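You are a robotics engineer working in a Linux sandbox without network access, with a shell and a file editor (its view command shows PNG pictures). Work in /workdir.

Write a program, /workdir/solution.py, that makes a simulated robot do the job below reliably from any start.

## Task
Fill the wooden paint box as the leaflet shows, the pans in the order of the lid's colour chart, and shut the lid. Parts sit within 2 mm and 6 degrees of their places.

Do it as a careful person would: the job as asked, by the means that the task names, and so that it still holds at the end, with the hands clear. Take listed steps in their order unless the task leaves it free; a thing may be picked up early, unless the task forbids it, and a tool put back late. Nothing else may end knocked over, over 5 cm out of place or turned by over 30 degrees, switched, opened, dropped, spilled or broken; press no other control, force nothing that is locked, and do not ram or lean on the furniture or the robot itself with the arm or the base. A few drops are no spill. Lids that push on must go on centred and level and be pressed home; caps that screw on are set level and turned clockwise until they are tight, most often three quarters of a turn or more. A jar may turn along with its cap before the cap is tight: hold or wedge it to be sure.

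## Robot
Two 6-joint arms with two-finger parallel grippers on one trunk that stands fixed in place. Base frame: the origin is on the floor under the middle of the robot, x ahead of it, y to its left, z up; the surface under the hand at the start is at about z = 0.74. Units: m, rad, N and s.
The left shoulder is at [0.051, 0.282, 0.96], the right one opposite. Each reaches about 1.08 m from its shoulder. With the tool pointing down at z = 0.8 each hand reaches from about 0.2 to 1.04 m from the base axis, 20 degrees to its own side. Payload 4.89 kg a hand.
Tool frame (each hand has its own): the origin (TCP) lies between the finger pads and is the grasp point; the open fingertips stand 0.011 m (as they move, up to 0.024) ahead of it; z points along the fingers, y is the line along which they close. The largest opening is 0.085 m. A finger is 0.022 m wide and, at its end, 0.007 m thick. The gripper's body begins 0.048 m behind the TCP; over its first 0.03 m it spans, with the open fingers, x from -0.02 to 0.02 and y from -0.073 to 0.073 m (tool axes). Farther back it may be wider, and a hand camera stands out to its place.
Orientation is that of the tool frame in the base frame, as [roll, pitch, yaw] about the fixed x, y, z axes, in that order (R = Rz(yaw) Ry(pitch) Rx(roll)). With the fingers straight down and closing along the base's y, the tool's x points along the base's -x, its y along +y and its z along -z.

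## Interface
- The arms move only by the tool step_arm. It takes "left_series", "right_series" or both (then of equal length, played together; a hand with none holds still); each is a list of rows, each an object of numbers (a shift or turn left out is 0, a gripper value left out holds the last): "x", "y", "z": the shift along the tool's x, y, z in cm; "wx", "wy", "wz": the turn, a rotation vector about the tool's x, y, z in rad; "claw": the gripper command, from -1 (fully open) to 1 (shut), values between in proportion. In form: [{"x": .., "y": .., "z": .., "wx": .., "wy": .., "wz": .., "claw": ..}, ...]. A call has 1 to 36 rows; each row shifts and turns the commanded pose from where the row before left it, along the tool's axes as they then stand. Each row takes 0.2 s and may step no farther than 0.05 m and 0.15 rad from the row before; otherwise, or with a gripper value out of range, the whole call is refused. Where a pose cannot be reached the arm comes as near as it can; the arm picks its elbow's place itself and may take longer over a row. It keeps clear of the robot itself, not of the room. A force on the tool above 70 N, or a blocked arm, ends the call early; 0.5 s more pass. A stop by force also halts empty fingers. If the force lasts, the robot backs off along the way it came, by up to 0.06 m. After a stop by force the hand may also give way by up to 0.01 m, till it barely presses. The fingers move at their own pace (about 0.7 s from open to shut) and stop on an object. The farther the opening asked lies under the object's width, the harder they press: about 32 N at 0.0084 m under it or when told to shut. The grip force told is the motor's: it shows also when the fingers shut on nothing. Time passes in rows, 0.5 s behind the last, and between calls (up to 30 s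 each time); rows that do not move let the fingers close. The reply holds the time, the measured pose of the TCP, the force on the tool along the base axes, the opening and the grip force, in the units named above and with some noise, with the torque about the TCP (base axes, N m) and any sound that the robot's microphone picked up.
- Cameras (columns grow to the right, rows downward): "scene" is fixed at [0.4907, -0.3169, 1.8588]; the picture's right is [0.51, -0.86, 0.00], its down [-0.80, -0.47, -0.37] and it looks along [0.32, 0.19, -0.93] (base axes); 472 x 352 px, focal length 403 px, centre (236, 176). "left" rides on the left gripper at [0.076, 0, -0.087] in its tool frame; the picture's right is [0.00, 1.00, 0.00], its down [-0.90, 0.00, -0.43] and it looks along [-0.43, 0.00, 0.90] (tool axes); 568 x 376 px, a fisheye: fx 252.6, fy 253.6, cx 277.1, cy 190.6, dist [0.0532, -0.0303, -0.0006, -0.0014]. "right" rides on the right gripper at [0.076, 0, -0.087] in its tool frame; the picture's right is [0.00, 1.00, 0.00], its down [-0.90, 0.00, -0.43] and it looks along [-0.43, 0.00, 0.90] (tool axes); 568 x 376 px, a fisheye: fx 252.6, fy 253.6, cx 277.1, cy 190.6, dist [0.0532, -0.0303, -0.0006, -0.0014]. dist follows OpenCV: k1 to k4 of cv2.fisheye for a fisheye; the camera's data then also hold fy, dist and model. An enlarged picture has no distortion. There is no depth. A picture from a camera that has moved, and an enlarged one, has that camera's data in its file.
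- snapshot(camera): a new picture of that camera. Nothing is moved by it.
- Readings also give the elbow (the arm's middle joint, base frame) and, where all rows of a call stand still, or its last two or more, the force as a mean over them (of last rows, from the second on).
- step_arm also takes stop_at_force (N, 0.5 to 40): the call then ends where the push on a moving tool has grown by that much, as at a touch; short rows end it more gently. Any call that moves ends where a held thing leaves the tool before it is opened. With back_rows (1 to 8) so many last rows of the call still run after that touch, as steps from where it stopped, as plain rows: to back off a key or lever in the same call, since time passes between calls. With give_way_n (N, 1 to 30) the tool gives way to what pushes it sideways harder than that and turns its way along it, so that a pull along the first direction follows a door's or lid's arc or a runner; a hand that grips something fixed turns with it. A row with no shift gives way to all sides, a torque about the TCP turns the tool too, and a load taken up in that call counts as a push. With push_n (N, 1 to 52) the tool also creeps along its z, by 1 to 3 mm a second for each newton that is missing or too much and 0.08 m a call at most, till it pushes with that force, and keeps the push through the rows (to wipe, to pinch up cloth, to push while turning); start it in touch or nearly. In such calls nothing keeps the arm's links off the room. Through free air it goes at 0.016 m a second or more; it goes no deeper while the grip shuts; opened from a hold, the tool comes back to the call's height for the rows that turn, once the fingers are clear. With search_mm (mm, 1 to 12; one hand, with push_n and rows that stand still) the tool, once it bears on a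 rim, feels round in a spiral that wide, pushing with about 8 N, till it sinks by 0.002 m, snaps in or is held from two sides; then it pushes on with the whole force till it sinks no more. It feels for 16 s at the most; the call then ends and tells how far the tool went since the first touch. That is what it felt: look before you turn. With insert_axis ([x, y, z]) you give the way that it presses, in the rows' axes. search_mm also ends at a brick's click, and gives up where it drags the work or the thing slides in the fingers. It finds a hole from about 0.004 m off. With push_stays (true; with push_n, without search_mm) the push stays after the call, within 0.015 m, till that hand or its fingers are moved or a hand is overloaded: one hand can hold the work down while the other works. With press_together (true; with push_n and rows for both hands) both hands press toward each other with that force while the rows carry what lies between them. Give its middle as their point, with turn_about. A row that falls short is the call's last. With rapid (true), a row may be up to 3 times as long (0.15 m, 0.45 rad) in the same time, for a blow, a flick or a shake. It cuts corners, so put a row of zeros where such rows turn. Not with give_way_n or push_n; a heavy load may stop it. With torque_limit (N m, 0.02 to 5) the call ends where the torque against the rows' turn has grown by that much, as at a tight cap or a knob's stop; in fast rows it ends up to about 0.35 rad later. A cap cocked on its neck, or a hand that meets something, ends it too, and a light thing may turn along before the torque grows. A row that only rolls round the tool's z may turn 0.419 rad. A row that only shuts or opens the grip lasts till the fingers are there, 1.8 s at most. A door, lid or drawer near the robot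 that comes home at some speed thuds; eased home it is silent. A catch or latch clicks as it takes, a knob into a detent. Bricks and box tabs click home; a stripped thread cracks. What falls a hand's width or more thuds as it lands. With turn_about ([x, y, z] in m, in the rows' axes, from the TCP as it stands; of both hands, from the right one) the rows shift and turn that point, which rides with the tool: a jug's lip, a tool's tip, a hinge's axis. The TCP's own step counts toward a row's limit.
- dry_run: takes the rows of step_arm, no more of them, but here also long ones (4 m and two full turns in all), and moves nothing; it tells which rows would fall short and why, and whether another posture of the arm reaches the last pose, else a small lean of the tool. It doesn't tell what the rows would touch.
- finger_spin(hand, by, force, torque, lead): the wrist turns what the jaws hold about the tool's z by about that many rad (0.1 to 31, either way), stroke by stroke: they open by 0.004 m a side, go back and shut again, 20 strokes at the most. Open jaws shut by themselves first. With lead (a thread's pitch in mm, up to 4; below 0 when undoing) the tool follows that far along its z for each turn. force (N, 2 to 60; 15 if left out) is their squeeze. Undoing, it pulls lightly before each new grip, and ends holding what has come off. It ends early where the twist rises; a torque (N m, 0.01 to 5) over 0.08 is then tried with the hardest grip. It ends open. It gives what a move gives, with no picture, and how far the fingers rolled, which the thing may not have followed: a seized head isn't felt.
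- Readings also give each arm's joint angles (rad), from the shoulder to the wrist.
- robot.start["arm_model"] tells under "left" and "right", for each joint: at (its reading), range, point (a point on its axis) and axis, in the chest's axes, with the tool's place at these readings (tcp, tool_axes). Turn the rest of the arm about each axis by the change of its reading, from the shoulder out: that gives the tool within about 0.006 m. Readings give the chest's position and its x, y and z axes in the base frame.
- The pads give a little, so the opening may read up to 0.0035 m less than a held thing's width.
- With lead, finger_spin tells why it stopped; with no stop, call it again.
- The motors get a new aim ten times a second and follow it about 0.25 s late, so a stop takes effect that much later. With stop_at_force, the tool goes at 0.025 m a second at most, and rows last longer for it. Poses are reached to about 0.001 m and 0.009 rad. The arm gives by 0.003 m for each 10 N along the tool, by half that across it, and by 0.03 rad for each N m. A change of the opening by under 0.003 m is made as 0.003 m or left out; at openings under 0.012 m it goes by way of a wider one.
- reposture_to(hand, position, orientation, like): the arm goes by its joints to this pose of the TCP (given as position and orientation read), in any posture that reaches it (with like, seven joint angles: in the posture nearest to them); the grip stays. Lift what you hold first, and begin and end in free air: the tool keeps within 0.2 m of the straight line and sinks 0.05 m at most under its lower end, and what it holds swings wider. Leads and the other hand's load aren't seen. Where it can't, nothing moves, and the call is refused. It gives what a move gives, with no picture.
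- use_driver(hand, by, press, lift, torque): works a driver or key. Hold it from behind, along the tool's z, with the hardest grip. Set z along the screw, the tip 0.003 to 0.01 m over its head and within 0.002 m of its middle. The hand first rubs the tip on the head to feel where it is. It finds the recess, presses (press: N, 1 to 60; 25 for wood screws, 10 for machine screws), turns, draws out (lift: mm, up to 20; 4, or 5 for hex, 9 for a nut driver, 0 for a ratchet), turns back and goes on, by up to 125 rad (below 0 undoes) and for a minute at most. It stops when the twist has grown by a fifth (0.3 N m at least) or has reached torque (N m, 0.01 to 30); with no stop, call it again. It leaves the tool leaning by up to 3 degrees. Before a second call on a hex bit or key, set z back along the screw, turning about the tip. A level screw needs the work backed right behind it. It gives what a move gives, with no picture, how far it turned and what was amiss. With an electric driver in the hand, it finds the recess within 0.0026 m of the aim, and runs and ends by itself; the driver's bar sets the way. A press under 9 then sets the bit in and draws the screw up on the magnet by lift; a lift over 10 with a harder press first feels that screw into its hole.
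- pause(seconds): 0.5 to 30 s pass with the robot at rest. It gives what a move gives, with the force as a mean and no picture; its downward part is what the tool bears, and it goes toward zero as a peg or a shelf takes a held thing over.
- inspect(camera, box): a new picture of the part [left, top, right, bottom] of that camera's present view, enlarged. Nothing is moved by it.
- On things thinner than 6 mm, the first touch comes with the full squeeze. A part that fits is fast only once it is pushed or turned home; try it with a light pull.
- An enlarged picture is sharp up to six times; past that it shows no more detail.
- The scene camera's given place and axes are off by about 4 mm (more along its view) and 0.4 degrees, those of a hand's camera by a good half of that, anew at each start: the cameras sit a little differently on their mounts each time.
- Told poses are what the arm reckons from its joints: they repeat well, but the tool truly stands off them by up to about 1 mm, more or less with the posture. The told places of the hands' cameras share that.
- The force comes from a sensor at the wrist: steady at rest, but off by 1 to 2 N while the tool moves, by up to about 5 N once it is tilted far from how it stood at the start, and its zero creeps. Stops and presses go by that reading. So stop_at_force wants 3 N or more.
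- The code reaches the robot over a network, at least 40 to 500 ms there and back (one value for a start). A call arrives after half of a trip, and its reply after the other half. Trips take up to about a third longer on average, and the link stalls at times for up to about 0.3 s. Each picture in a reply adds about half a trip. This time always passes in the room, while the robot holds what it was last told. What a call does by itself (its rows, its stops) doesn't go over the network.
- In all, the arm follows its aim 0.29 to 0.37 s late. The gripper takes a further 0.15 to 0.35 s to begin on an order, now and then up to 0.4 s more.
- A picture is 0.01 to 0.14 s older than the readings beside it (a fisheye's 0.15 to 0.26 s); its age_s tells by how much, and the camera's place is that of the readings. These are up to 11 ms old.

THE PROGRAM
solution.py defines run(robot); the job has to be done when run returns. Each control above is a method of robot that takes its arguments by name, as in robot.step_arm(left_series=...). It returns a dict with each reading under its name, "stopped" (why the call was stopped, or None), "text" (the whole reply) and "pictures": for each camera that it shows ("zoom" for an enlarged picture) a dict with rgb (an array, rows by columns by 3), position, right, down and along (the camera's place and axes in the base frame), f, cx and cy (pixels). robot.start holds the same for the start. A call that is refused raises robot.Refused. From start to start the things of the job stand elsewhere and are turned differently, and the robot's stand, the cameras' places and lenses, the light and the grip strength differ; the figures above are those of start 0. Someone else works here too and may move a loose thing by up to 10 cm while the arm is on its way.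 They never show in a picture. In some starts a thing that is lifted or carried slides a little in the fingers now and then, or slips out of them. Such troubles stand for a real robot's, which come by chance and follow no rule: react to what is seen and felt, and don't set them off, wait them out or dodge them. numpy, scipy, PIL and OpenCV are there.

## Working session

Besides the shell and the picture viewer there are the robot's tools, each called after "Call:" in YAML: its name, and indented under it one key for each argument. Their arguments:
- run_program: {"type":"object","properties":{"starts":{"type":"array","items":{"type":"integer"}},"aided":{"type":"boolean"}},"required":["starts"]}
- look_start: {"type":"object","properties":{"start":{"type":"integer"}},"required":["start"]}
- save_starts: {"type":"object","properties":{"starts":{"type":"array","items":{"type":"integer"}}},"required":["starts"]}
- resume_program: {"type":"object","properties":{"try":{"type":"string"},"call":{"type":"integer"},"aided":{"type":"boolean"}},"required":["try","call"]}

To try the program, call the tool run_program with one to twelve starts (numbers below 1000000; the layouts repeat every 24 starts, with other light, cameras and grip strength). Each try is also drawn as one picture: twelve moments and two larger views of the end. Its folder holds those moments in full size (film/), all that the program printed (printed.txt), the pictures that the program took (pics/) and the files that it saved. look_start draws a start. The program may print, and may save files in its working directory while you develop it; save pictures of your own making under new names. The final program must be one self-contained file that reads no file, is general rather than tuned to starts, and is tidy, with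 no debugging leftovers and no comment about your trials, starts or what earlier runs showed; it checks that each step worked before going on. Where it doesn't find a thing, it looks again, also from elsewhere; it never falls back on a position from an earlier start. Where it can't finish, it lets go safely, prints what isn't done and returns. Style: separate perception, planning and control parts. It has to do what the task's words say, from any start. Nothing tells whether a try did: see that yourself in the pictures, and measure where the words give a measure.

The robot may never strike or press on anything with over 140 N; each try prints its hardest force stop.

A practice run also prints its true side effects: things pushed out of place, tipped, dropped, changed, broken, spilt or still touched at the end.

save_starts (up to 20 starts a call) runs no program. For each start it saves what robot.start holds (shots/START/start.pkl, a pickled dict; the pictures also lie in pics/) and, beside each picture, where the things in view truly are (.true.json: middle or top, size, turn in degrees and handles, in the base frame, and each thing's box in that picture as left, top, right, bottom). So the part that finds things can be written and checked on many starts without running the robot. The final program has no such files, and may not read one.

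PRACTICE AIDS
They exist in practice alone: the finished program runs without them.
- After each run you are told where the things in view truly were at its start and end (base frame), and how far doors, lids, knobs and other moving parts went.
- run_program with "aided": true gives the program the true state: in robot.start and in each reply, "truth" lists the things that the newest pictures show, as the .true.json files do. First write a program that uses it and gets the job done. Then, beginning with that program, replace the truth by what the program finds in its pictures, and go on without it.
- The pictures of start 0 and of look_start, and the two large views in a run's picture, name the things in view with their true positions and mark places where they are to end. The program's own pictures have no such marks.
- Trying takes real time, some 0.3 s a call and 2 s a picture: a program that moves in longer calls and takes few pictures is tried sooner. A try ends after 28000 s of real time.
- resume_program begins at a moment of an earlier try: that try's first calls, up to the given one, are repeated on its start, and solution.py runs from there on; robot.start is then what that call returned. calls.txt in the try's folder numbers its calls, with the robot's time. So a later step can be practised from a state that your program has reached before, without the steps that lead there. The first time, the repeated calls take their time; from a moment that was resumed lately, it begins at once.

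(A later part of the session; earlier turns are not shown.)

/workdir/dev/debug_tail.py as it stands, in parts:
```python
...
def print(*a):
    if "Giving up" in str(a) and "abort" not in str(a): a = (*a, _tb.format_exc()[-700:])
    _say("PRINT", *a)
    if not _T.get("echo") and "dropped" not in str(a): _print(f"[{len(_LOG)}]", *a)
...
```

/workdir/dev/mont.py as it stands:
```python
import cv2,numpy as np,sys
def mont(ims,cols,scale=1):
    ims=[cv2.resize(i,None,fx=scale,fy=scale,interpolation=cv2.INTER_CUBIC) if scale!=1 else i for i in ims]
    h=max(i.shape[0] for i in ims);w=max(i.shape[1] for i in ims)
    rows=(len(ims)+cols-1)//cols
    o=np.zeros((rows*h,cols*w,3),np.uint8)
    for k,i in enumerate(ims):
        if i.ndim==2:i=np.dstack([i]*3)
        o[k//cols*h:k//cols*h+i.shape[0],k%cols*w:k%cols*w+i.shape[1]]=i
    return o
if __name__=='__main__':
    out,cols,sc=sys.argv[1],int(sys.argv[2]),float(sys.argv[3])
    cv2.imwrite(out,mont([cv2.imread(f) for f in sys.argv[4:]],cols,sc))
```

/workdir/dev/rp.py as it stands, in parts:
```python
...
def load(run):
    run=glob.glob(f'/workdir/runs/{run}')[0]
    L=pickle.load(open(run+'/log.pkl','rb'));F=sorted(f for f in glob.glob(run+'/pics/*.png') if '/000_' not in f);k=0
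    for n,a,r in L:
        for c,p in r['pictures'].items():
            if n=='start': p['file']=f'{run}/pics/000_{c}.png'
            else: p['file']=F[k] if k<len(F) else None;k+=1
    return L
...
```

```bash
cd /workdir; sed -n 1,520p src/c_perception.py
```

```text
# ----------------------------------------------------------------------------
# Perception
# ----------------------------------------------------------------------------

class View:
    """A picture together with the camera that took it."""

    def __init__(self, picture, pose, balance, tool=None, hand=()):
        self.pose, self.eye, self.tool, self.hand = pose, place(pose), tool, list(hand)
        self.focal = np.array([picture["f"], picture.get("fy", picture["f"])])
        self.centre = np.array([picture["cx"], picture["cy"]])
        self.fisheye = picture["dist"] if picture.get("model") == "fisheye" else None
        self.rgb = (picture["rgb"] * balance).astype(np.float32)
        self.size = np.array(self.rgb.shape[1::-1])
        most, least = self.rgb.max(axis=2), self.rgb.min(axis=2)
        red, blue = self.rgb[..., 0], self.rgb[..., 2]
        self.channels = {"light": most, "white": 2 * least - most, "warm": 60 * (red - blue) / (red + blue + 10)}

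    def without_hand(self):
        """The same view, for things that lie against the fingers and aren't hidden by them."""
        view = copy.copy(self)
        view.hand = []
        return view

    def project(self, points):
        local = (points - self.eye) @ self.pose[:3, :3]
        radius = length(local[..., :2]) + 1e-12
        angle = np.minimum(np.arctan2(radius, local[..., 2]), 1.5)
        if self.fisheye is None:
            spread = np.tan(angle)
        else:
            spread = angle * np.polyval([*self.fisheye[::-1], 1], angle ** 2)
        return self.centre + self.focal * local[..., :2] * (spread / radius)[..., None]

    def frames(self, points):
        """Tells for each point whether it lies within the picture."""
        pixels = self.project(points)
        inside = ((pixels > 2) & (pixels < self.size - 3)).all(axis=-1)
        return inside if self.fisheye is None else inside & (length((pixels - self.centre) / self.focal) < 1.08)

    def sees(self, points, blockers=()):
        """Tells for each point whether it lies within the picture and isn't hidden."""
        seen = self.frames(points)
        for block in [*self.hand, *blockers]:
            seen[seen] = ~block.hides(self.eye, points[seen])
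        return seen

    def sample(self, image, points):
        pixels = self.project(points).astype(np.float32)
        return cv2.remap(image, pixels[..., 0], pixels[..., 1], cv2.INTER_LINEAR,
                         borderMode=cv2.BORDER_REPLICATE)

    def colour(self, points):
        return np.median(self.sample(self.rgb, points[None])[0], axis=0)

    def pixel_size(self, points):
        return length(points - self.eye) / self.focal[0]


def camera_pose(picture):
    axes = np.column_stack([picture["right"], picture["down"], picture["along"]])
    return frame(Rotation.from_matrix(axes).as_matrix(), picture["position"])


def white_balance(picture):
    """Gains that make the grey of the table and the walls neutral."""
    rgb = picture["rgb"].reshape(-1, 3).astype(float)
    grey = np.median(rgb[(rgb.min(axis=1) > 0.65 * rgb.max(axis=1)) & (rgb.min(axis=1) > 50)], axis=0)
    return grey.mean() / grey


# --- Outlines: the edges that a thing shows to an eye, in the thing's frame ---

# Points on edges, the edges' directions and the side that is darker in the channel.
# The form is "step", "either" (a step one way or the other) or "ridge" (a bright line).
Edges = namedtuple("Edges", "points along darker channel form")


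def edges(pieces, channel, form="step"):
    return Edges(*(np.concatenate(column) for column in zip(*pieces)), channel, form)


def line(start, end, darker, spacing=1.5 * MM):
    start, end = np.array(start, float), np.array(end, float)
    count = max(2, round(length(end - start) / spacing))
    points = start + np.outer((np.arange(count) + 0.5) / count, end - start)
    return points, np.tile(unit(end - start), (count, 1)), np.tile(darker, (count, 1))


def rectangle_sides(half_x, half_y, corner=2.5 * MM):
    """Start, end and outward direction of each side, short of the corners."""
    for s in (-1, 1):
        yield np.array([s * half_x, corner - half_y, 0]), np.array([s * half_x, half_y - corner, 0]), s * X
        yield np.array([corner - half_x, s * half_y, 0]), np.array([half_x - corner, s * half_y, 0]), s * Y


def circle(centre, radius, count=48):
    angles = np.arange(count) * 2 * np.pi / count
    outward = np.column_stack([np.cos(angles), np.sin(angles), 0 * angles])
    return centre + radius * outward, np.cross(Z, outward), -outward


def placed(outline, pose):
    """The outline of a thing that stands at this pose within another."""
    axes = pose[:3, :3].T
    return lambda eye: [group._replace(points=apply(pose, group.points), along=group.along @ axes,
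                                       darker=group.darker @ axes) for group in outline(apply(inverse(pose), eye))]


def box_outline(eye):
    mouths = [(well, 14.8 * MM, 20.8 * MM) for well in PAN_WELLS]
    mouths += [(OTHER_WELLS[WAX], 22.9 * MM, 13.9 * MM), (OTHER_WELLS[BRUSH], 88.5 * MM, 9.3 * MM)]
    pieces = [line(a + [*well, 0], b + [*well, 0], -out, 4 * MM)
              for well, half_x, half_y in mouths for a, b, out in rectangle_sides(half_x, half_y)]
    pieces += [line(a, b, out, 3 * MM) for a, b, out in rectangle_sides(*BOX.half[:2]) if out[1] <= 0]
    pieces.append(circle([*OTHER_WELLS[CUP], 0], 23.8 * MM, 36))
    return [edges(pieces, "light")]


def lid_outline(eye):
    """In a frame on the hinge: the edges along which the lid stands out from what is behind it."""
    lid, pieces = LID.moved(shift(y=-LID.half[1])), []
    for face, other in ((-Y, Z), (-Y, -Z), (X, Z), (X, -Z), (-X, Z), (-X, -Z)):
        middle = place(lid.pose) + (face + other) * lid.half
        if ((eye - middle) @ face) * ((eye - middle) @ other) < 0:
            half = np.cross(face, other) * (lid.half - 5 * MM)
            pieces.append(line(middle - half, middle + half, -unit(face + other), 4 * MM))
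    return [edges(pieces, "white")]


def foot_edges(kind, eye, rounding):
    """The lower edges of those upright faces of a part that the eye sees well."""
    half = np.array(kind.size) / 2
    return [rounded_edge(a - half[2] * Z, b - half[2] * Z, out, -Z, rounding, eye)
            for a, b, out in rectangle_sides(*half[:2]) if unit(eye - a) @ out > 0.15]


def rounded_edge(start, end, face, other_face, radius, eye):
    """The line along which a rounded edge between two faces bounds the thing for the eye."""
    grazed = unit(np.cross(end - start, eye - start))
    grazed *= np.sign(grazed @ (face + other_face))
    inset = radius * (grazed - face - other_face)
    return line(start + inset, end + inset, grazed)


def pan_outline(eye):
    half_x, half_y, top = np.array(PAN.size) / 2
    paint = [line(a + top * Z, b + top * Z, -out)
             for a, b, out in rectangle_sides(half_x - 1.35 * MM, half_y - 1.35 * MM, 1.5 * MM)]
    rim = [line(a + top * Z, b + top * Z, out) for a, b, out in rectangle_sides(half_x, half_y) if (eye - a) @ out < 0]
    return [edges(paint, "white"), edges(rim + foot_edges(PAN, eye, 0.5 * MM), "white")]


def wax_outline(eye):
    half_x, half_y, top = np.array(WAX.size) / 2
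    rounding = 1.8 * MM
    upper = [rounded_edge(a + top * Z, b + top * Z, out, Z, rounding, eye)
             for a, b, out in rectangle_sides(half_x, half_y) if unit(eye - a) @ out <= 0.15]
    return [edges(upper + foot_edges(WAX, eye, rounding), "white")]


def cup_outline(eye):
    radius, _, top = np.array(CUP.size) / 2
    points, along, inward = circle((1.2 * MM - top) * Z, radius - MM)
    at_rim = points + (eye - points) * (top - points[:, 2:]) / (eye[2] - points[:, 2:])
    shown = length(at_rim[:, :2]) < radius - 3 * MM
    return [edges([circle(top * Z, radius - 0.5 * MM, 72)], "light", "ridge"),
            edges([(points[shown], along[shown], -inward[shown])], "light", "either")]


def brush_outline(eye):
    across = unit(np.cross(eye, X))
    up = np.cross(X, across)

    def sides(profile, spacing):
        return [line((x0 * X + s * r0 * across) * MM, (x1 * X + s * r1 * across) * MM, -s * across, spacing)
                for (x0, r0), (x1, r1) in zip(profile, profile[1:]) for s in (-1, 1)]

    def band(x, radius, darker):
        middle = (x * X + radius * up) * MM
        return line(middle - 2 * MM * across, middle + 2 * MM * across, darker, 0.4 * MM)

    handle = sides([(-78, 7), (22, 7)], 5 * MM)
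    hair = sides([(60, 4.65), (66, 4.95), (72, 4.35), (78, 2.85), (82, 1.45)], 1.5 * MM)
    ferrule = [band(34, 5, -X), band(58, 4.2, X)]
    butt = band(-85, 5 if eye[0] > -0.085 else -5, X)
    return [edges(handle, "light"), edges(hair + ferrule, "white"), edges([butt], "light")]


def face_outline(kind, eye):
    """The white face that a tipped part turns up."""
    half_x, half_y, top = np.array(kind.size) / 2 - 0.4 * MM
    return [edges([line(a + top * Z, b + top * Z, out) for a, b, out in rectangle_sides(half_x, half_y)], "white")]


def finger_outline(width):
    tip, pieces = tip_reach(width), []
    for s in (-1, 1):
        y = s * (width / 2 - 0.1 * MM)
        pieces += [line([-5 * MM, y, tip], [5 * MM, y, tip], -Z, 0.5 * MM),
                   line([-0.011, y, tip - 0.006], [-0.011, y, tip - 0.03], X, MM),
                   line([0.0101, y + s * MM, tip - 0.0021], [0.0101, y + s * 5 * MM, tip - 0.0021], -Z, 0.3 * MM)]
    return [edges(pieces, "light")]


def leaflet_outline(eye):
    sheet = turn(-SHEET_SLOPE * Y) @ shift(SHEET_HEIGHT / 2)
    return [edges([line(apply(sheet, a), apply(sheet, b), sheet[:3, :3] @ out, 8 * MM)
                   for a, b, out in rectangle_sides(SHEET_HEIGHT / 2, SHEET_WIDTH / 2)], "light")]


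OUTLINES = {PAN: pan_outline, WAX: wax_outline, CUP: cup_outline, BRUSH: brush_outline}
OUTLINES.update({kind: functools.partial(face_outline, kind) for kinds in TIPPED.values() for kind in kinds})


def upper_outline(kind):
    """What shows of a part's outline in a well too, which hides its foot and is as dark as the brush."""
    def outline(eye):
        groups = OUTLINES[kind](eye)
        if kind is BRUSH:
            return [groups[0]._replace(channel="warm"), *groups[1:]]
        return [Edges(*(column[(group.points[:, 2] > 0) | (kind is CUP)] for column in group[:3]), *group[3:])
                for group in groups]
    return outline


# --- Fitting an outline to a picture ---

# support: the share of the visible outline that lies on edges; shown: the share that is visible.
Fit = namedtuple("Fit", "pose support shown")


def find_edges(view, pose, group, reach, blockers):
    """For each visible point: the point, the way across its edge, and how far off the picture's edge is."""
    points = apply(pose, group.points)
    seen = view.sees(points, blockers)
    if not seen.any():
        return np.empty((0, 3)), np.empty((0, 3)), np.empty(0)
    points, axes = points[seen], pose[:3, :3]
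    across = unit(np.cross(group.along[seen] @ axes.T, points - view.eye))
    across *= np.sign((across * (group.darker[seen] @ axes.T)).sum(axis=1))[:, None]
    step = np.median(view.pixel_size(points)) / 2
    reach = max(reach, 3 * step)
    count = int(reach / step) + 4
    offsets = np.arange(-count, count + 1) * step
    probes = points[:, None] + offsets[:, None] * across[:, None]
    profile = view.sample(view.channels[group.channel], probes)
    if group.form == "ridge":
        sigma = max(1.5, 0.35 * MM / step)
        strength = -gaussian_filter1d(profile, sigma, axis=1, order=2, mode="nearest") * sigma ** 2
    else:
        strength = -gaussian_filter1d(profile, 1.5, axis=1, order=1, mode="nearest")
    if group.form == "either":
        strength = np.abs(strength)
    strength /= view.sample(view.channels["light"], probes).mean(axis=1, keepdims=True) + 20
    before, here, after = strength[:, :-2], strength[:, 1:-1], strength[:, 2:]
    peaks = np.where((here >= before) & (here > after) & (here > 0.012), here, 0)
    best = (np.arange(len(points)),
            (np.sqrt(peaks) * np.exp(-0.5 * (offsets[1:-1] / reach) ** 2)).argmax(axis=1))
    bend = np.minimum(before[best] - 2 * here[best] + after[best], -1e-9)
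    found = offsets[1:-1][best[1]] + step * (before[best] - after[best]) / (2 * bend)
    return group.points[seen], across @ axes, np.where(peaks[best] > 0, found, np.nan)


def fit(views, outline, guess, slack, reach, blockers=()):
    """Moves an outline from the guess onto the pictures' edges, which are within reach of it.

    slack is how far the guess may be off: along, then about, each of the thing's axes.
    """
    stiffness = 1 / (np.array(slack) + 1e-6) ** 2
    pixel = max(view.pixel_size(place(guess)) for view in views)
    tolerance = max(0.45 * MM, 1.4 * pixel)
    moved, pose = np.zeros(6), guess
    for span in (*np.geomspace(reach, 1.5 * tolerance, 4), 1.5 * tolerance):
        groups = [(view, group) for view in views for group in outline(apply(inverse(pose), view.eye))]
        found = [find_edges(view, pose, group, span, blockers) for view, group in groups]
        points, across, offsets = (np.concatenate(column) for column in zip(*found))
        valid = np.isfinite(offsets)
        if valid.sum() < 8:
            return Fit(guess, 0.0, 0.0)
        slopes = np.hstack([across, np.cross(points, across)])[valid]
        change = np.zeros(6)
        for scale in np.geomspace(2 * span, max(span / 3, tolerance), 6):
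            errors = offsets[valid] - slopes @ change
            weighted = slopes.T / (tolerance * (1 + (errors / scale) ** 2)) ** 2
            change = np.linalg.solve(weighted @ slopes + np.diag(stiffness),
                                     weighted @ offsets[valid] - stiffness * moved)
        moved += change
        pose = pose @ shift(*change[:3]) @ turn(change[3:])
    return Fit(pose, (np.abs(errors) < tolerance).sum() / len(points),
               len(points) / sum(len(group.points) for _, group in groups))


def fit_raised(views, kind, guess, slack, reach, blockers):
    """Fits a part that may lie in a well or on other things. The brush may also reach out over the table."""
    outlines = [upper_outline(kind)] + [brush_outline] * (kind is BRUSH)
    return max((fit(views, outline, guess, slack, reach, blockers) for outline in outlines),
               key=lambda found: found.support)


def level_slack(distance, angle):
    return distance, distance, 0, 0, 0, angle


def free_slack(distance, angle):
    return (distance,) * 3 + (angle,) * 3


# --- Searching a plane for an outline ---

class Plan:
    """A picture redrawn on a square of a plane, as if seen from straight above that."""

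    def __init__(self, view, plane, radius, cell, blockers=()):
        self.plane, self.cell = plane, cell
        count = cv2.getOptimalDFTSize(int(2 * radius / cell))
        steps = (np.arange(count) - count / 2) * cell
        self.points = apply(plane, steps[:, None, None] * X + steps[None, :, None] * Y)
        coarse = view.sees(self.points[1::3, 1::3], blockers).astype(np.float32)
        self.seen = cv2.resize(coarse, (count, count)) > 0.9
        blur = 0.4 * cell / view.pixel_size(place(plane)) + 0.01
        stack = cv2.GaussianBlur(np.dstack(list(view.channels.values())), (0, 0), blur)
        self.channels = dict(zip(view.channels, cv2.split(view.sample(stack, self.points))))

    def directions(self, channel, signed):
        """The way to the darker side at each cell as a complex number, near 1 long on an edge."""
        smooth = cv2.GaussianBlur(self.channels[channel], (0, 0), 0.7)
        along_x, along_y = np.gradient(smooth)
        slope = -(along_x + 1j * along_y)
        faint = 0.025 * (cv2.blur(self.channels["light"], (15, 15)) + 20)
        ways = slope / np.hypot(np.abs(slope), faint) * self.seen
        return ways if signed else ways * slope / (np.abs(slope) + 1e-6)

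    def scores(self, group, angles):
        """For each angle, how many of the edges' points match around each cell."""
        signed = group.form == "step"
        spectrum = fft.fft2(self.directions(group.channel, signed).astype(np.complex64))
        spots, ways = (column[:, 0] + 1j * column[:, 1] for column in (group.points / self.cell, group.darker))
        for spin in np.exp(1j * angles):
            stencil, cells = np.zeros(self.seen.shape, np.complex64), np.round(spots * spin)
            np.add.at(stencil, (cells.real.astype(int), cells.imag.astype(int)), (ways * spin) ** (1 if signed else 2))
            yield fft.ifft2(spectrum * fft.fft2(stencil).conj()).real

    def matches(self, groups, period, least, most):
        """The scores and poses of the edges' best matches on the plane, at most so many."""
        radii = length(np.vstack([group.points[:, :2] for group in groups])) / self.cell
        angles = np.linspace(0, period, max(1, round(period * radii.max() / 2.5)), endpoint=False)
        best, best_angle = np.zeros((2, *self.seen.shape), np.float32)
        for angle, *scores in zip(angles, *(self.scores(group, angles) for group in groups)):
            score = sum(scores) / len(radii)
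            best_angle[score > best] = angle
            best = np.maximum(best, score)
        rows, columns = np.nonzero((best >= cv2.dilate(best, np.ones((9, 9)))) & (best > least))
        cells = sorted(zip(rows, columns), key=lambda cell: -best[cell])[:most]
        return [(best[cell], frame(self.plane[:3, :3], self.points[cell]) @ turn(best_angle[cell] * Z))
                for cell in cells]


def patch(half_x, half_y, z=0.0):
    return np.array([(x, y, z) for x in np.linspace(-half_x, half_x, 5) for y in np.linspace(-half_y, half_y, 5)])


def footprint(view, height):
    """The level plane at this height, centred where the view shows the most of it."""
    ahead = view.pose[:3, 2] if view.tool is None else unit(view.pose[:3, 2] - 0.4 * view.pose[:3, 1])
    x, y, _ = view.eye + ahead * (height - view.eye[2]) / min(ahead[2], -0.3)
    return shift(x, y, height)


# --- The room and the box ---

def calibrated_mount(view, width):
    """The camera's true pose in the tool's frame, from where the fingertips show; None if they don't."""
    slack = free_slack(4 * MM, 0.1 * DEG)
    found = fit([view.without_hand()], lambda eye: finger_outline(width), view.tool, slack, 7 * MM)
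    return inverse(found.pose) @ view.pose if found.support > 0.75 else None


def table_edge(views, normal, candidates, stretch):
    """Of the candidate positions along the normal, that of the straight border of the table."""
    points = TABLE * Z + candidates[:, None, None] * normal + np.linspace(*stretch, 40)[:, None] * (X + Y - normal)
    total, count = np.zeros(len(candidates)), np.full(len(candidates), 15.0)
    for view in views:
        before, after = (view.sample(view.channels["white"], points + s * 0.008 * normal) for s in (-1, 1))
        seen = view.sees(points)
        total += (np.tanh((after - before) / 12) * seen).sum(axis=1)
        count += seen.sum(axis=1)
    return candidates[np.abs(total / count).argmax()]


def table_borders(views):
    """The x of the table's front edge and of the wall behind it, and the y of the wall to its right."""
    return (table_edge(views, X, np.arange(0.3, 0.6, 0.004), (-0.4, 0.4)),
            table_edge(views, X, np.arange(1.1, 1.4, 0.004), (0.0, 0.5)),
            table_edge(views, Y, np.arange(-1.0, -0.6, 0.004), (0.5, 0.9)))


def find_leaflet(views):
    """The pose at which the sheet's border stands out best in all the views; None if it doesn't."""
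    group, = leaflet_outline(None)
    points, darker = group.points[::4], group.darker[::4]

    def best_of(xs, ys, angles, gap):
        origins = np.array([(x, y, TABLE) for x in xs for y in ys])
        choices = []
        for angle in angles:
            spin = turn(angle * Z)
            border = origins[:, None] + apply(spin, points)
            total, count = 0, 20
            for view in views:
                inner, outer = (view.sample(view.channels["light"], border + s * gap * apply(spin, darker))
                                for s in (-1, 1))
                seen = view.frames(border) & (np.minimum(inner, outer) > 45)
                total += (np.tanh((inner - outer) / 25) * seen).sum(axis=1)
                count += seen.sum(axis=1)
            best = (total / count).argmax()
            choices.append(((total / count)[best], *origins[best, :2], angle))
        return max(choices)

    _, x, y, angle = best_of(np.arange(0.8, 1.15, 0.015), np.arange(-0.7, 0.5, 0.02),
                             np.arange(-20, 21, 5) * DEG, 0.012)
    near = np.arange(-0.02, 0.021, 0.004)
    score, x, y, angle = best_of(x + near, y + near, angle + np.arange(-4, 5) * DEG, 0.005)
    return shift(x, y, TABLE) @ turn(angle * Z) if score > 0.3 else None


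def find_box(views, contents=()):
    """The pose of the open box, anywhere in the views; contents are blocks in its frame."""
    fits = []
    for view in views:
        plan = Plan(view, footprint(view, BOX_TOP), 0.4, 2.5 * MM)
        for _, guess in plan.matches(box_outline(None), 2 * np.pi, 0.08, 4):
            blockers = [LID.moved(lid_pose(guess, LID_OPEN))] + [block.moved(guess) for block in contents]
            found = fit([view], box_outline, guess, level_slack(0.01, 3 * DEG), 4 * MM, blockers)
            if found.support > 0.6 and found.shown > 0.3:
                fits.append((found.support * found.shown / view.pixel_size(place(guess)), found.pose))
    return max(fits, key=lambda entry: entry[0])[1] if fits else None


def fit_box(views, world, blockers=()):
    """The exact pose of the box near where it is known to stand; None if it isn't there."""
    contents = [placed(OUTLINES[part.kind], part.seat) for part in world.parts if part.seated and part.kind is PAN]
    blockers = [*blockers, world.lid_block(), *(block.grown(-MM) for block in world.part_blocks())]

    def outline(eye):
        return [group for each in (box_outline, *contents) for group in each(eye)]

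    slack = 5 * MM, 5 * MM, 0.5 * MM, 0.1 * DEG, 0.1 * DEG, 2 * DEG
    found = max((fit(views, outline, world.box, slack, reach, blockers) for reach in (2 * MM, 6 * MM)),
                key=lambda found: found.support)
    return found.pose if found.support > 0.55 else None


def lid_angle(view, box, expected):
    """How far the lid stands open; None if it doesn't show.

    The box has the outline of a shut lid, so of angles that fit alike the wider one counts.
    The expected angle tells the lid's edge from the seam that runs close beside it.
    """
    def opening(found):
        return -turn_vector(inverse(hinge) @ found.pose)[0]

    hinge = box @ shift(y=BOX.half[1])
    fits = [fit([view], lid_outline, hinge @ turn(-angle * DEG * X), (MM, MM, 0, 5 * DEG, 0, 0.5 * DEG), 7 * MM)
            for angle in range(0, 131, 5)]
    best = max(fits, key=lambda found: found.support * min(found.shown / 0.3, 1) + 0.2 * opening(found))
    alike = [opening(found) for found in fits
             if abs(opening(found) - opening(best)) < 6 * DEG and found.support > max(best.support - 0.15, 0.5)]
    return min(alike, key=lambda angle: abs(angle - expected), default=None)


def chart_colours(views, box, angle):
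    """The colour of each spot of the lid's chart, lit so that the card is white; NaN where none is seen."""
    lid = lid_pose(box, angle)
    colours, sharpness = np.full((len(PAN_WELLS), 3), np.nan), np.zeros(len(PAN_WELLS))
    for i, (x, y) in enumerate(PAN_WELLS):
        spot = apply(lid @ shift(x, -y, CHART_DEPTH), patch(5 * MM, 9 * MM))
        card = apply(lid @ shift(x, -0.017, CHART_DEPTH), patch(8 * MM, 4 * MM))
        for view in views:
            facing = unit(spot[12] - view.eye) @ lid[:3, 2]
            detail = facing / view.pixel_size(spot[12])
            if facing > 0.4 and detail > sharpness[i] and view.sees(np.vstack([spot, card])).all():
                colours[i], sharpness[i] = view.colour(spot) * 235 / (view.colour(card).mean() + 1), detail
    return colours


def paint_distances(colour):
    """How unlike each of the paints a colour is; its lightness counts for little."""
    def features(rgb):
        rgb = np.asarray(rgb, float) + 4
        return np.r_[rgb / rgb.sum(), 0.12 * np.log(rgb.max())]
    return np.array([length(features(colour) - features(paint)) for paint in PAINTS.values()])


def read_chart(views, box, angle):
    """The names of the paints in the order of the wells; None if the chart can't be read."""
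    colours = chart_colours(views, box, angle)
    if np.isnan(colours).any():
        return None
    distances = np.array([paint_distances(colour) for colour in colours])
    spots, paints = linear_sum_assignment(distances)
    return [list(PAINTS)[i] for i in paints] if distances[spots, paints].mean() < 0.12 else None


# --- The parts ---

Sighting = namedtuple("Sighting", "name kind pose quality")


def identify(views, kind, pose):
    """The name of the part that shows at this pose; None if it doesn't look like one of its kind."""
    def colour(points):
        points = apply(pose, points)
        return max(views, key=lambda view: view.frames(points).sum()).colour(points)

    def border(outward, z):
        sides = rectangle_sides(half_x + outward, half_y + outward)
        return np.vstack([line(a, b, out)[0] for a, b, out in sides]) + z * Z
```

```bash
cd /workdir; cat dev/build.sh; ls dev src; cat src/z_debug.py 2>/dev/null || cat dev/debug*.py; cat dev/ed.py; echo; for d in runs/019_start* runs/020_start* runs/021_start*; do echo -n "$(basename $d): $(grep pause $d/calls.txt | awk '{printf "%s ", $1}') | "; done; echo; grep -l "box isn't" runs/*/printed.txt
```

```text
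#!/bin/bash
cd /workdir
python3 - "$1" "$2" <<'P'
import glob,sys
s="\n\n\n".join(open(f).read().strip("\n") for f in sorted(glob.glob('src/*.py')))+"\n"
if sys.argv[1] in('debug','drop','special'): s+=open('dev/debug_tail.py').read()
if sys.argv[1]=='drop': s+=f"DROP_RATE={sys.argv[2]}\n"+open('dev/drop_tail.py').read()
if sys.argv[1]=='special': s+=open('dev/special_tail.py').read()
open('solution.py','w').write(s); compile(s,'solution.py','exec'); print(s.count("\n"),'lines')
P
dev:
build.sh
calls.py
core_tmp.py
debug_tail.py
drop_tail.py
drops.sh
ed.py
lay.py
m1.py
m2.py
m3.py
m4.py
m5.py
mont.py
probe_lib.py
replay.py
room0.pkl
room1.pkl
room10.pkl
room11.pkl
room12.pkl
room13.pkl
room14.pkl
room15.pkl
room16.pkl
room17.pkl
room18.pkl
room19.pkl
room2.pkl
room20.pkl
room21.pkl
room22.pkl
room23.pkl
room3.pkl
room4.pkl
room5.pkl
room6.pkl
room7.pkl
room8.pkl
room9.pkl
rp.py
special_tail.py
t1.py
t2.py
t3.py
t4.py
t5.py
t6.py
t7.py
t8.py

src:
a_common.py
b_shapes.py
c_perception.py
d_planning.py
e_control.py
f_job.py


# ======== debug harness (development builds only) ========
import pickle as _pickle, time as _time, traceback as _tb
_LOG, _T = [], {"t": 0.0, "truth": {}}
_LINES = []
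def _say(*a):
    _LINES.append(f"[{len(_LOG)} {_T['t']:.0f}s] " + " ".join(str(x) for x in a))
    if _T.get("echo"): _print(_LINES[-1])
_print = print
def print(*a):
    if "Giving up" in str(a) and "abort" not in str(a): a = (*a, _tb.format_exc()[-700:])
    _say("PRINT", *a)
    if not _T.get("echo") and "dropped" not in str(a): _print(f"[{len(_LOG)}]", *a)
def _six(p):
    return "(%s | %s)" % (" ".join(f"{v:.1f}" for v in place(p) / MM), " ".join(f"{v:.1f}" for v in turn_vector(p) / DEG))
class _Recorder:
    def __init__(self, robot):
        self._r, self.start, self.Refused = robot, robot.start, robot.Refused
        self._keep("start", {}, robot.start)
    def _keep(self, name, args, reply):
        r = dict(reply)
        r["pictures"] = {c: {k: v for k, v in p.items() if k != "rgb"} for c, p in (reply.get("pictures") or {}).items()}
        _LOG.append((name, args, r))
        _T["t"] = reply.get("t", _T["t"])
        for t in reply.get("truth") or []:
            _T["truth"][t["name"]] = t
        if reply.get("stopped"): _say("STOP", reply["stopped"][11:70])
        for l in (reply.get("text") or "").split("\n"):
            if l.startswith("heard"): _say(l)
    def __getattr__(self, name):
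        def call(**args):
            reply = getattr(self._r, name)(**args)
            self._keep(name, args, reply)
            if _T["t"] > 2500 or _T.get("search") and len(_LOG) > _T["search"] + 40: raise RuntimeError("debug abort")
            return reply
        return call
_FITS = []
_fit = fit
def fit(*a, **k):
    r = _fit(*a, **k); _FITS.append((a, r)); del _FITS[:-60]; return r
def _trace(owner, name, show):
    old = owner[name] if isinstance(owner, dict) else getattr(owner, name)
    def new(*a, **k):
        del _FITS[:]
        r = old(*a, **k)
        _say(name, show(r, *a))
        if _T.get("hook"): _T["hook"](name, a, r)
        return r
    owner.__setitem__(name, new) if isinstance(owner, dict) else setattr(owner, name, new)
def _before(owner, name, show):
    old = getattr(owner, name)
    def new(*a, **k):
        _say(name.upper(), show(*a))
        return old(*a, **k)
    setattr(owner, name, new)
def _sup(): return "sup " + " ".join(f"{r.support:.2f}" for _, r in _FITS[:2]) + (f" max {max(r.support for _, r in _FITS):.2f}" if len(_FITS) > 2 else "")
def _xy(p): return f"{place(p)[0]/MM:.1f},{place(p)[1]/MM:.1f},{place(p)[2]/MM:.1f}@{heading(p)/DEG:.1f}"
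_G = globals()
_trace(_G, "calibrated_mount", lambda r, v, w: _sup() + (" None" if r is None else _six(inverse(inverse(v.tool) @ v.pose) @ r)))
_trace(_G, "find_box", lambda r, *a: r is not None and _xy(r))
_trace(_G, "read_chart", lambda r, *a: "usual" if r == list(PAINTS) else r)
_trace(_G, "fit_box", lambda r, v, w, *a: _sup() + (" None" if r is None else " " + _six(inverse(w.box) @ r) + " " + _xy(r)))
_trace(_G, "fit_held", lambda r, v, k, g: _sup() + (" None" if r is None else " " + _six(inverse(g) @ r)))
def _true(p):
    T = _T["truth"]; t = [t for n, t in T.items() if n.endswith(p.name)]; b = T.get("wooden paint box")
    if not t or not b: return ""
    return " true " + str(np.round((apply(inverse(shift(*b["centre"][:2], BOX_TOP) @ turn(heading(_T["box"]) * Z)), t[0]["centre"]) - place(p.seat)) / MM, 1))
_trace(_G, "fit_seated", lambda r, v, w, b, p: _T.update(box=b) or f"{p.name} {r is not None} " + _sup() + " " + _six(inverse(b @ p.seat) @ _FITS[0][1].pose) + _true(p))
_trace(_G, "lid_angle", lambda r, *a: f"{r and r/DEG} " + _sup())
_trace(_G, "distinct", lambda r, *a: "; ".join(f"{s.name} {_xy(s.pose)} q{s.quality:.0f}" for s in r))
_before(Job, "pick", lambda j, p, t: f"{p.name} {t.side} tilt {np.arccos(-t.grasp.tool[2,2])/DEG:.0f} w{t.grasp.width/MM:.0f} o{t.grasp.opening/MM:.0f} {'right' if t.grasp.righting else 'fetch' if t.spot is not None else ''}")
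_before(Job, "release", lambda j, p: p is not None and f"off {_six(inverse(p @ j.held[1].tool) @ j.rig.arm.tool)} w {j.rig.arm.width/MM:.1f} F {j.rig.arm.force}")
_before(Job, "lead_lid", lambda j, g: f"{j.world.lid/DEG:.0f} -> {g/DEG:.0f}")
_before(Job, "search", lambda j, p: _T.update(search=len(_LOG)) or f"{p.name} {p.last_seen.round(3)}")
_trace(Job, "search", lambda r, j, p: _T.update(search=0) or _xy(p.pose))
_trace(_G, "find_fallen", lambda r, *a: (_sup() if _FITS else "") + (" None" if r is None else f" {np.array(r.kind.size)/MM} q{r.quality:.2f} {_xy(r.pose)} tilt {np.arccos(min(r.pose[2,2],1))/DEG:.0f}"))
_trace(Arm, "wiggle_down", lambda r, a: " / ".join(l for l in _LOG[-1][2]["text"].split("\n") if not l.startswith(("left_", "right_", "chest", "t:", "left j", "right j"))))
_run = run
def run(robot):
    t = _time.process_time()
    try:
        _run(_Recorder(robot))
    except Exception:
        print(_tb.format_exc()[-25 if 'debug abort' in _tb.format_exc() else -700:])
    finally:
        if not _T.get("echo"):
            _pickle.dump(_LOG, open("log.pkl", "wb"))
            open("trace.txt", "w").write("\n".join(_LINES) + "\n")
        _print(f"cpu {_time.process_time() - t:.0f}s sim {_T['t']:.0f}s calls {len(_LOG)}")
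_before(Job, "drag_out", lambda j, p: f"{p.name} PRINT")
_before(Job, "search_box", lambda j: "PRINT")
class Ed:
    def __init__(s,p): s.p='/workdir/'+p; s.s=open(s.p).read()
    def __enter__(s): return s
    def __exit__(s,t,*a):
        if t is None: open(s.p,'w').write(s.s)
    def rep(s,a,b,n=1):
        assert s.s.count(a)>=1 and (n==0 or s.s.count(a)==n),(s.s.count(a),a)
        s.s=s.s.replace(a,b)
    def span(s,a,b,new):
        i=s.s.index(a); j=s.s.index(b,i+1) if b else len(s.s)
        s.s=s.s[:i]+new+s.s[j:]

019_start120: 212 228 283  | 019_start121: 34 52 240  | 019_start123: 78 94 260  | 019_start124: 34 52 249  | 019_start130: 42 58 255  | 019_start133: 34 44 246  | 019_start134: 34 50 243  | 019_start135: 34 53 255  | 019_start138: 34 60 272  | 019_start141: 143 159 256  | 019_start142: 34 50 272  | 019_start143: 127 143 263  | 020_start122: 228  | 020_start125: 218  | 020_start126: 245  | 020_start127: 253  | 020_start128: 226  | 020_start129: 231  | 020_start131: 42 59 205 222 301  | 020_start132: 40 58 250  | 020_start136: 226  | 020_start137: 219  | 020_start139: 246  | 020_start140: 222  | 021_start1008: 256  | 021_start1009: 34 44 62 266  | 021_start1010: 227  | 021_start1011: 249  | 021_start1012: 34 50 257  | 021_start1013: 220  | 021_start1014: 224  | 021_start1015: 79 95 258  | 021_start1016: 230  | 021_start1017: 234  | 021_start1018: 36 52 270  | 021_start1019: 42 72 277  | 
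runs/015_start17/printed.txt
runs/015_start18/printed.txt
runs/015_start20/printed.txt
runs/016_start17/printed.txt
runs/016_start18/printed.txt
runs/016_start20/printed.txt
runs/019_start120/printed.txt
runs/021_start1015/printed.txt
```

```bash
cd /workdir; python - <<'E'
import json,glob
import numpy as np
for f in sorted(glob.glob('runs/021_start*/pics/000_scene.json')):
    d=json.load(open(f)); print(f.split('/')[1],np.round(d['position'],2),np.round(d['along'],2),d.get('f'))
E
python dev/mont.py /tmp/m2.png 4 0.7 runs/021_start*/pics/000_scene.png
```

```text
021_start1008 [ 0.52 -0.35  1.86] [ 0.29  0.22 -0.93] 404.8
021_start1009 [ 0.39 -0.1   1.8 ] [ 0.34 -0.13 -0.93] 404.5
021_start1010 [0.2  0.37 1.57] [ 0.47 -0.5  -0.72] 383.3
021_start1011 [0.18 0.37 1.59] [ 0.58 -0.31 -0.75] 422.5
021_start1012 [ 0.42 -0.4   1.84] [ 0.35  0.2  -0.91] 361.4
021_start1013 [0.45 0.19 1.87] [ 0.28 -0.2  -0.94] 351.4
021_start1014 [ 0.45 -0.22  1.91] [ 0.16  0.   -0.99] 401.8
021_start1015 [0.2  0.39 1.62] [ 0.47 -0.42 -0.77] 366.9
021_start1016 [0.3  0.35 1.74] [ 0.35 -0.44 -0.83] 338.7
021_start1017 [0.53 0.28 1.77] [ 0.25 -0.32 -0.92] 356.2
021_start1018 [ 0.46 -0.1   1.84] [ 0.22  0.01 -0.97] 365.6
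021_start1019 [0.59 0.32 1.7 ] [ 0.18 -0.51 -0.84] 351.1
```

View /tmp/m2.png

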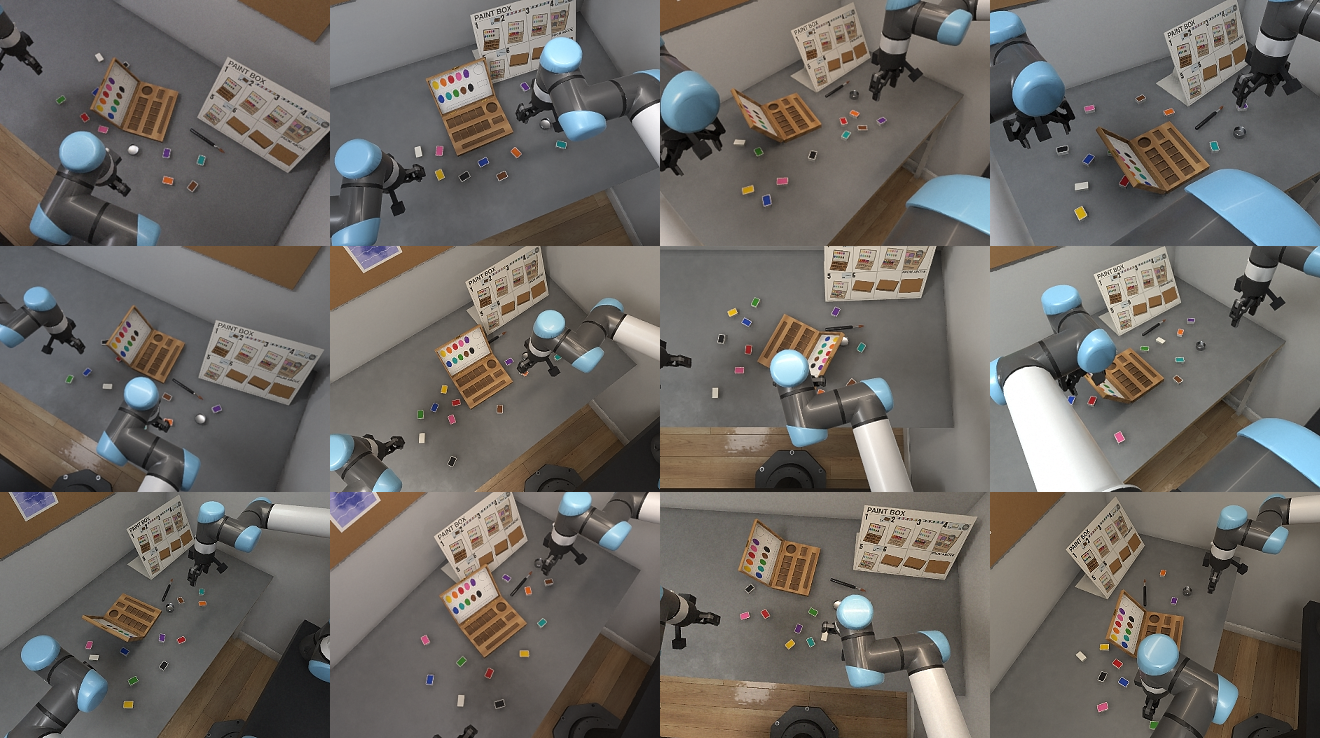

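```bash
cd /workdir; grep -B6 -A3 "box isn't" runs/019_start120/trace.txt | cut -c1-170; cp solution.py /workdir/dev/solution_021.py; cp -r src /tmp/src_021; cat dev/special_tail.py | head -60; python - <<'E'
import json,cv2
for n in ['004_zoom','039_zoom','275_zoom']:
    print(cv2.imread(f'/workdir/runs/021_start1015/pics/{n}.png').shape, json.load(open(f'/workdir/runs/021_start1015/pics/{n}.json')))
E
```

```text
[146 360s] fit_held sup 0.89 0.89 max 0.89 (0.1 0.0 0.4 | -0.0 0.0 -0.3)
[149 376s] wiggle_down the left tool went since the first touch: [0.0066, 0.009, 0.0]
[149 376s] RELEASE off (-9.3 6.7 1.6 | 0.0 -0.2 -0.4) w 38.0 F [-1.9  0.6  6.7]
[152 380s] fit_box sup 0.17 0.51 None
[152 380s] SEARCH_BOX PRINT
[154 383s] find_box 879.4,-5.9,762.0@20.2
[154 383s] PRINT Trying again: the box isn't where it was.
[157 398s] distinct teal pan 826.3,-39.5,763.0@19.9 q777; green pan 855.7,-28.5,763.0@20.4 q765
[159 401s] distinct teal pan 826.2,-39.4,763.0@19.9 q785; green pan 855.6,-28.4,763.0@20.4 q770; brown pan 879.6,-19.7,763.0@20.1 q430
[159 401s] PICK green pan right tilt 5 w38 o50 

# ---- puts parts in awkward places on purpose, to practise the recovery ----
_RNG = np.random.default_rng()
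_SPECIAL = {"brush": [shift(-.014, -.093, -.004), shift(.02, -.042, .009), shift(.0, -.1, .018) @ turn(50 * DEG * Z), shift(-0.02, 0.0, .018) @ turn(25 * DEG * Z)],
            "red pan": [shift(0.0, 0.072, 0.01) @ turn(np.pi / 2 * Z)], "blue pan": [shift(0.02, -0.099, 0.0) @ turn(np.pi / 2 * Z)]}
_FAKE = set()
_put_in = Job.put_in
Job.put_in = lambda job, part: part.name not in ("green pan", "brown pan", "black pan", "brush") or _put_in(job, part)
Job.TRIES = 50
_seat = Job.seat
def _seat_special(job, part, seat):
    W, arm = job.world, job.rig.arm
    if _SPECIAL.get(part.name):
        target = W.box @ _SPECIAL[part.name].pop(0)
        if part.kind is not BRUSH: target = nearest_alike(part.kind, target, W.box @ seat @ turn(0.1 * Z))
        job.carry(shift(z=0.015) @ target)
        arm.feel([target @ job.held.grasp.tool], 5)
        job.release(None)
        job.lose(part, place(target))
        _T["truth"].clear()
        arm.robot.snapshot(camera=arm.side)
        t = [t for n, t in _T["truth"].items() if n.endswith(part.name)]
        _say("DROP", part.name, "to", t and (np.round(apply(inverse(W.box), t[0]["centre"]) / MM), "abs", t[0]["centre"], "yaw", t[0].get("yaw"), "tilt", t[0]["tilt"]))
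        raise Setback("dropped")
    if part.name in _FAKE:
        _FAKE.remove(part.name)
        a = _RNG.uniform(np.pi, 2 * np.pi); r = _RNG.uniform(0.02, 0.1); w = _RNG.uniform(-.3, .3)
        _say("PRINT fake", round(r * np.cos(a), 3), round(r * np.sin(a), 3), round(w, 2))
        W.box = W.box @ shift(r * np.cos(a), r * np.sin(a)) @ turn(w * Z)
    if part.kind is BRUSH:
        job.carry(W.box @ seat)
        raise Defeat("test")
    return _seat(job, part, seat)
Job.seat = _seat_special
(568, 568, 3) {'position': [0.5044, 0.3208, 1.0773], 'right': [0.0023, 1.0, -0.0007], 'down': [0.9027, -0.0018, 0.4303], 'along': [0.4303, -0.0016, -0.9027], 'f': 409.0, 'cx': 276.4, 'cy': 206.3, 'age_s': 0.22}
(568, 568, 3) {'position': [0.9326, -0.1609, 0.8343], 'right': [-0.998, 0.0633, -0.0034], 'down': [0.0285, 0.4965, 0.8676], 'along': [0.0566, 0.8657, -0.4973], 'f': 578.9, 'cx': 275.3, 'cy': 285.6, 'age_s': 0.18}
(568, 568, 3) {'position': [0.9339, -0.196, 0.8987], 'right': [0.9976, 0.0694, 0.001], 'down': [0.0622, -0.8994, 0.4328], 'along': [0.031, -0.4317, -0.9015], 'f': 555.7, 'cx': 274.4, 'cy': 543.7, 'age_s': 0.206}
```

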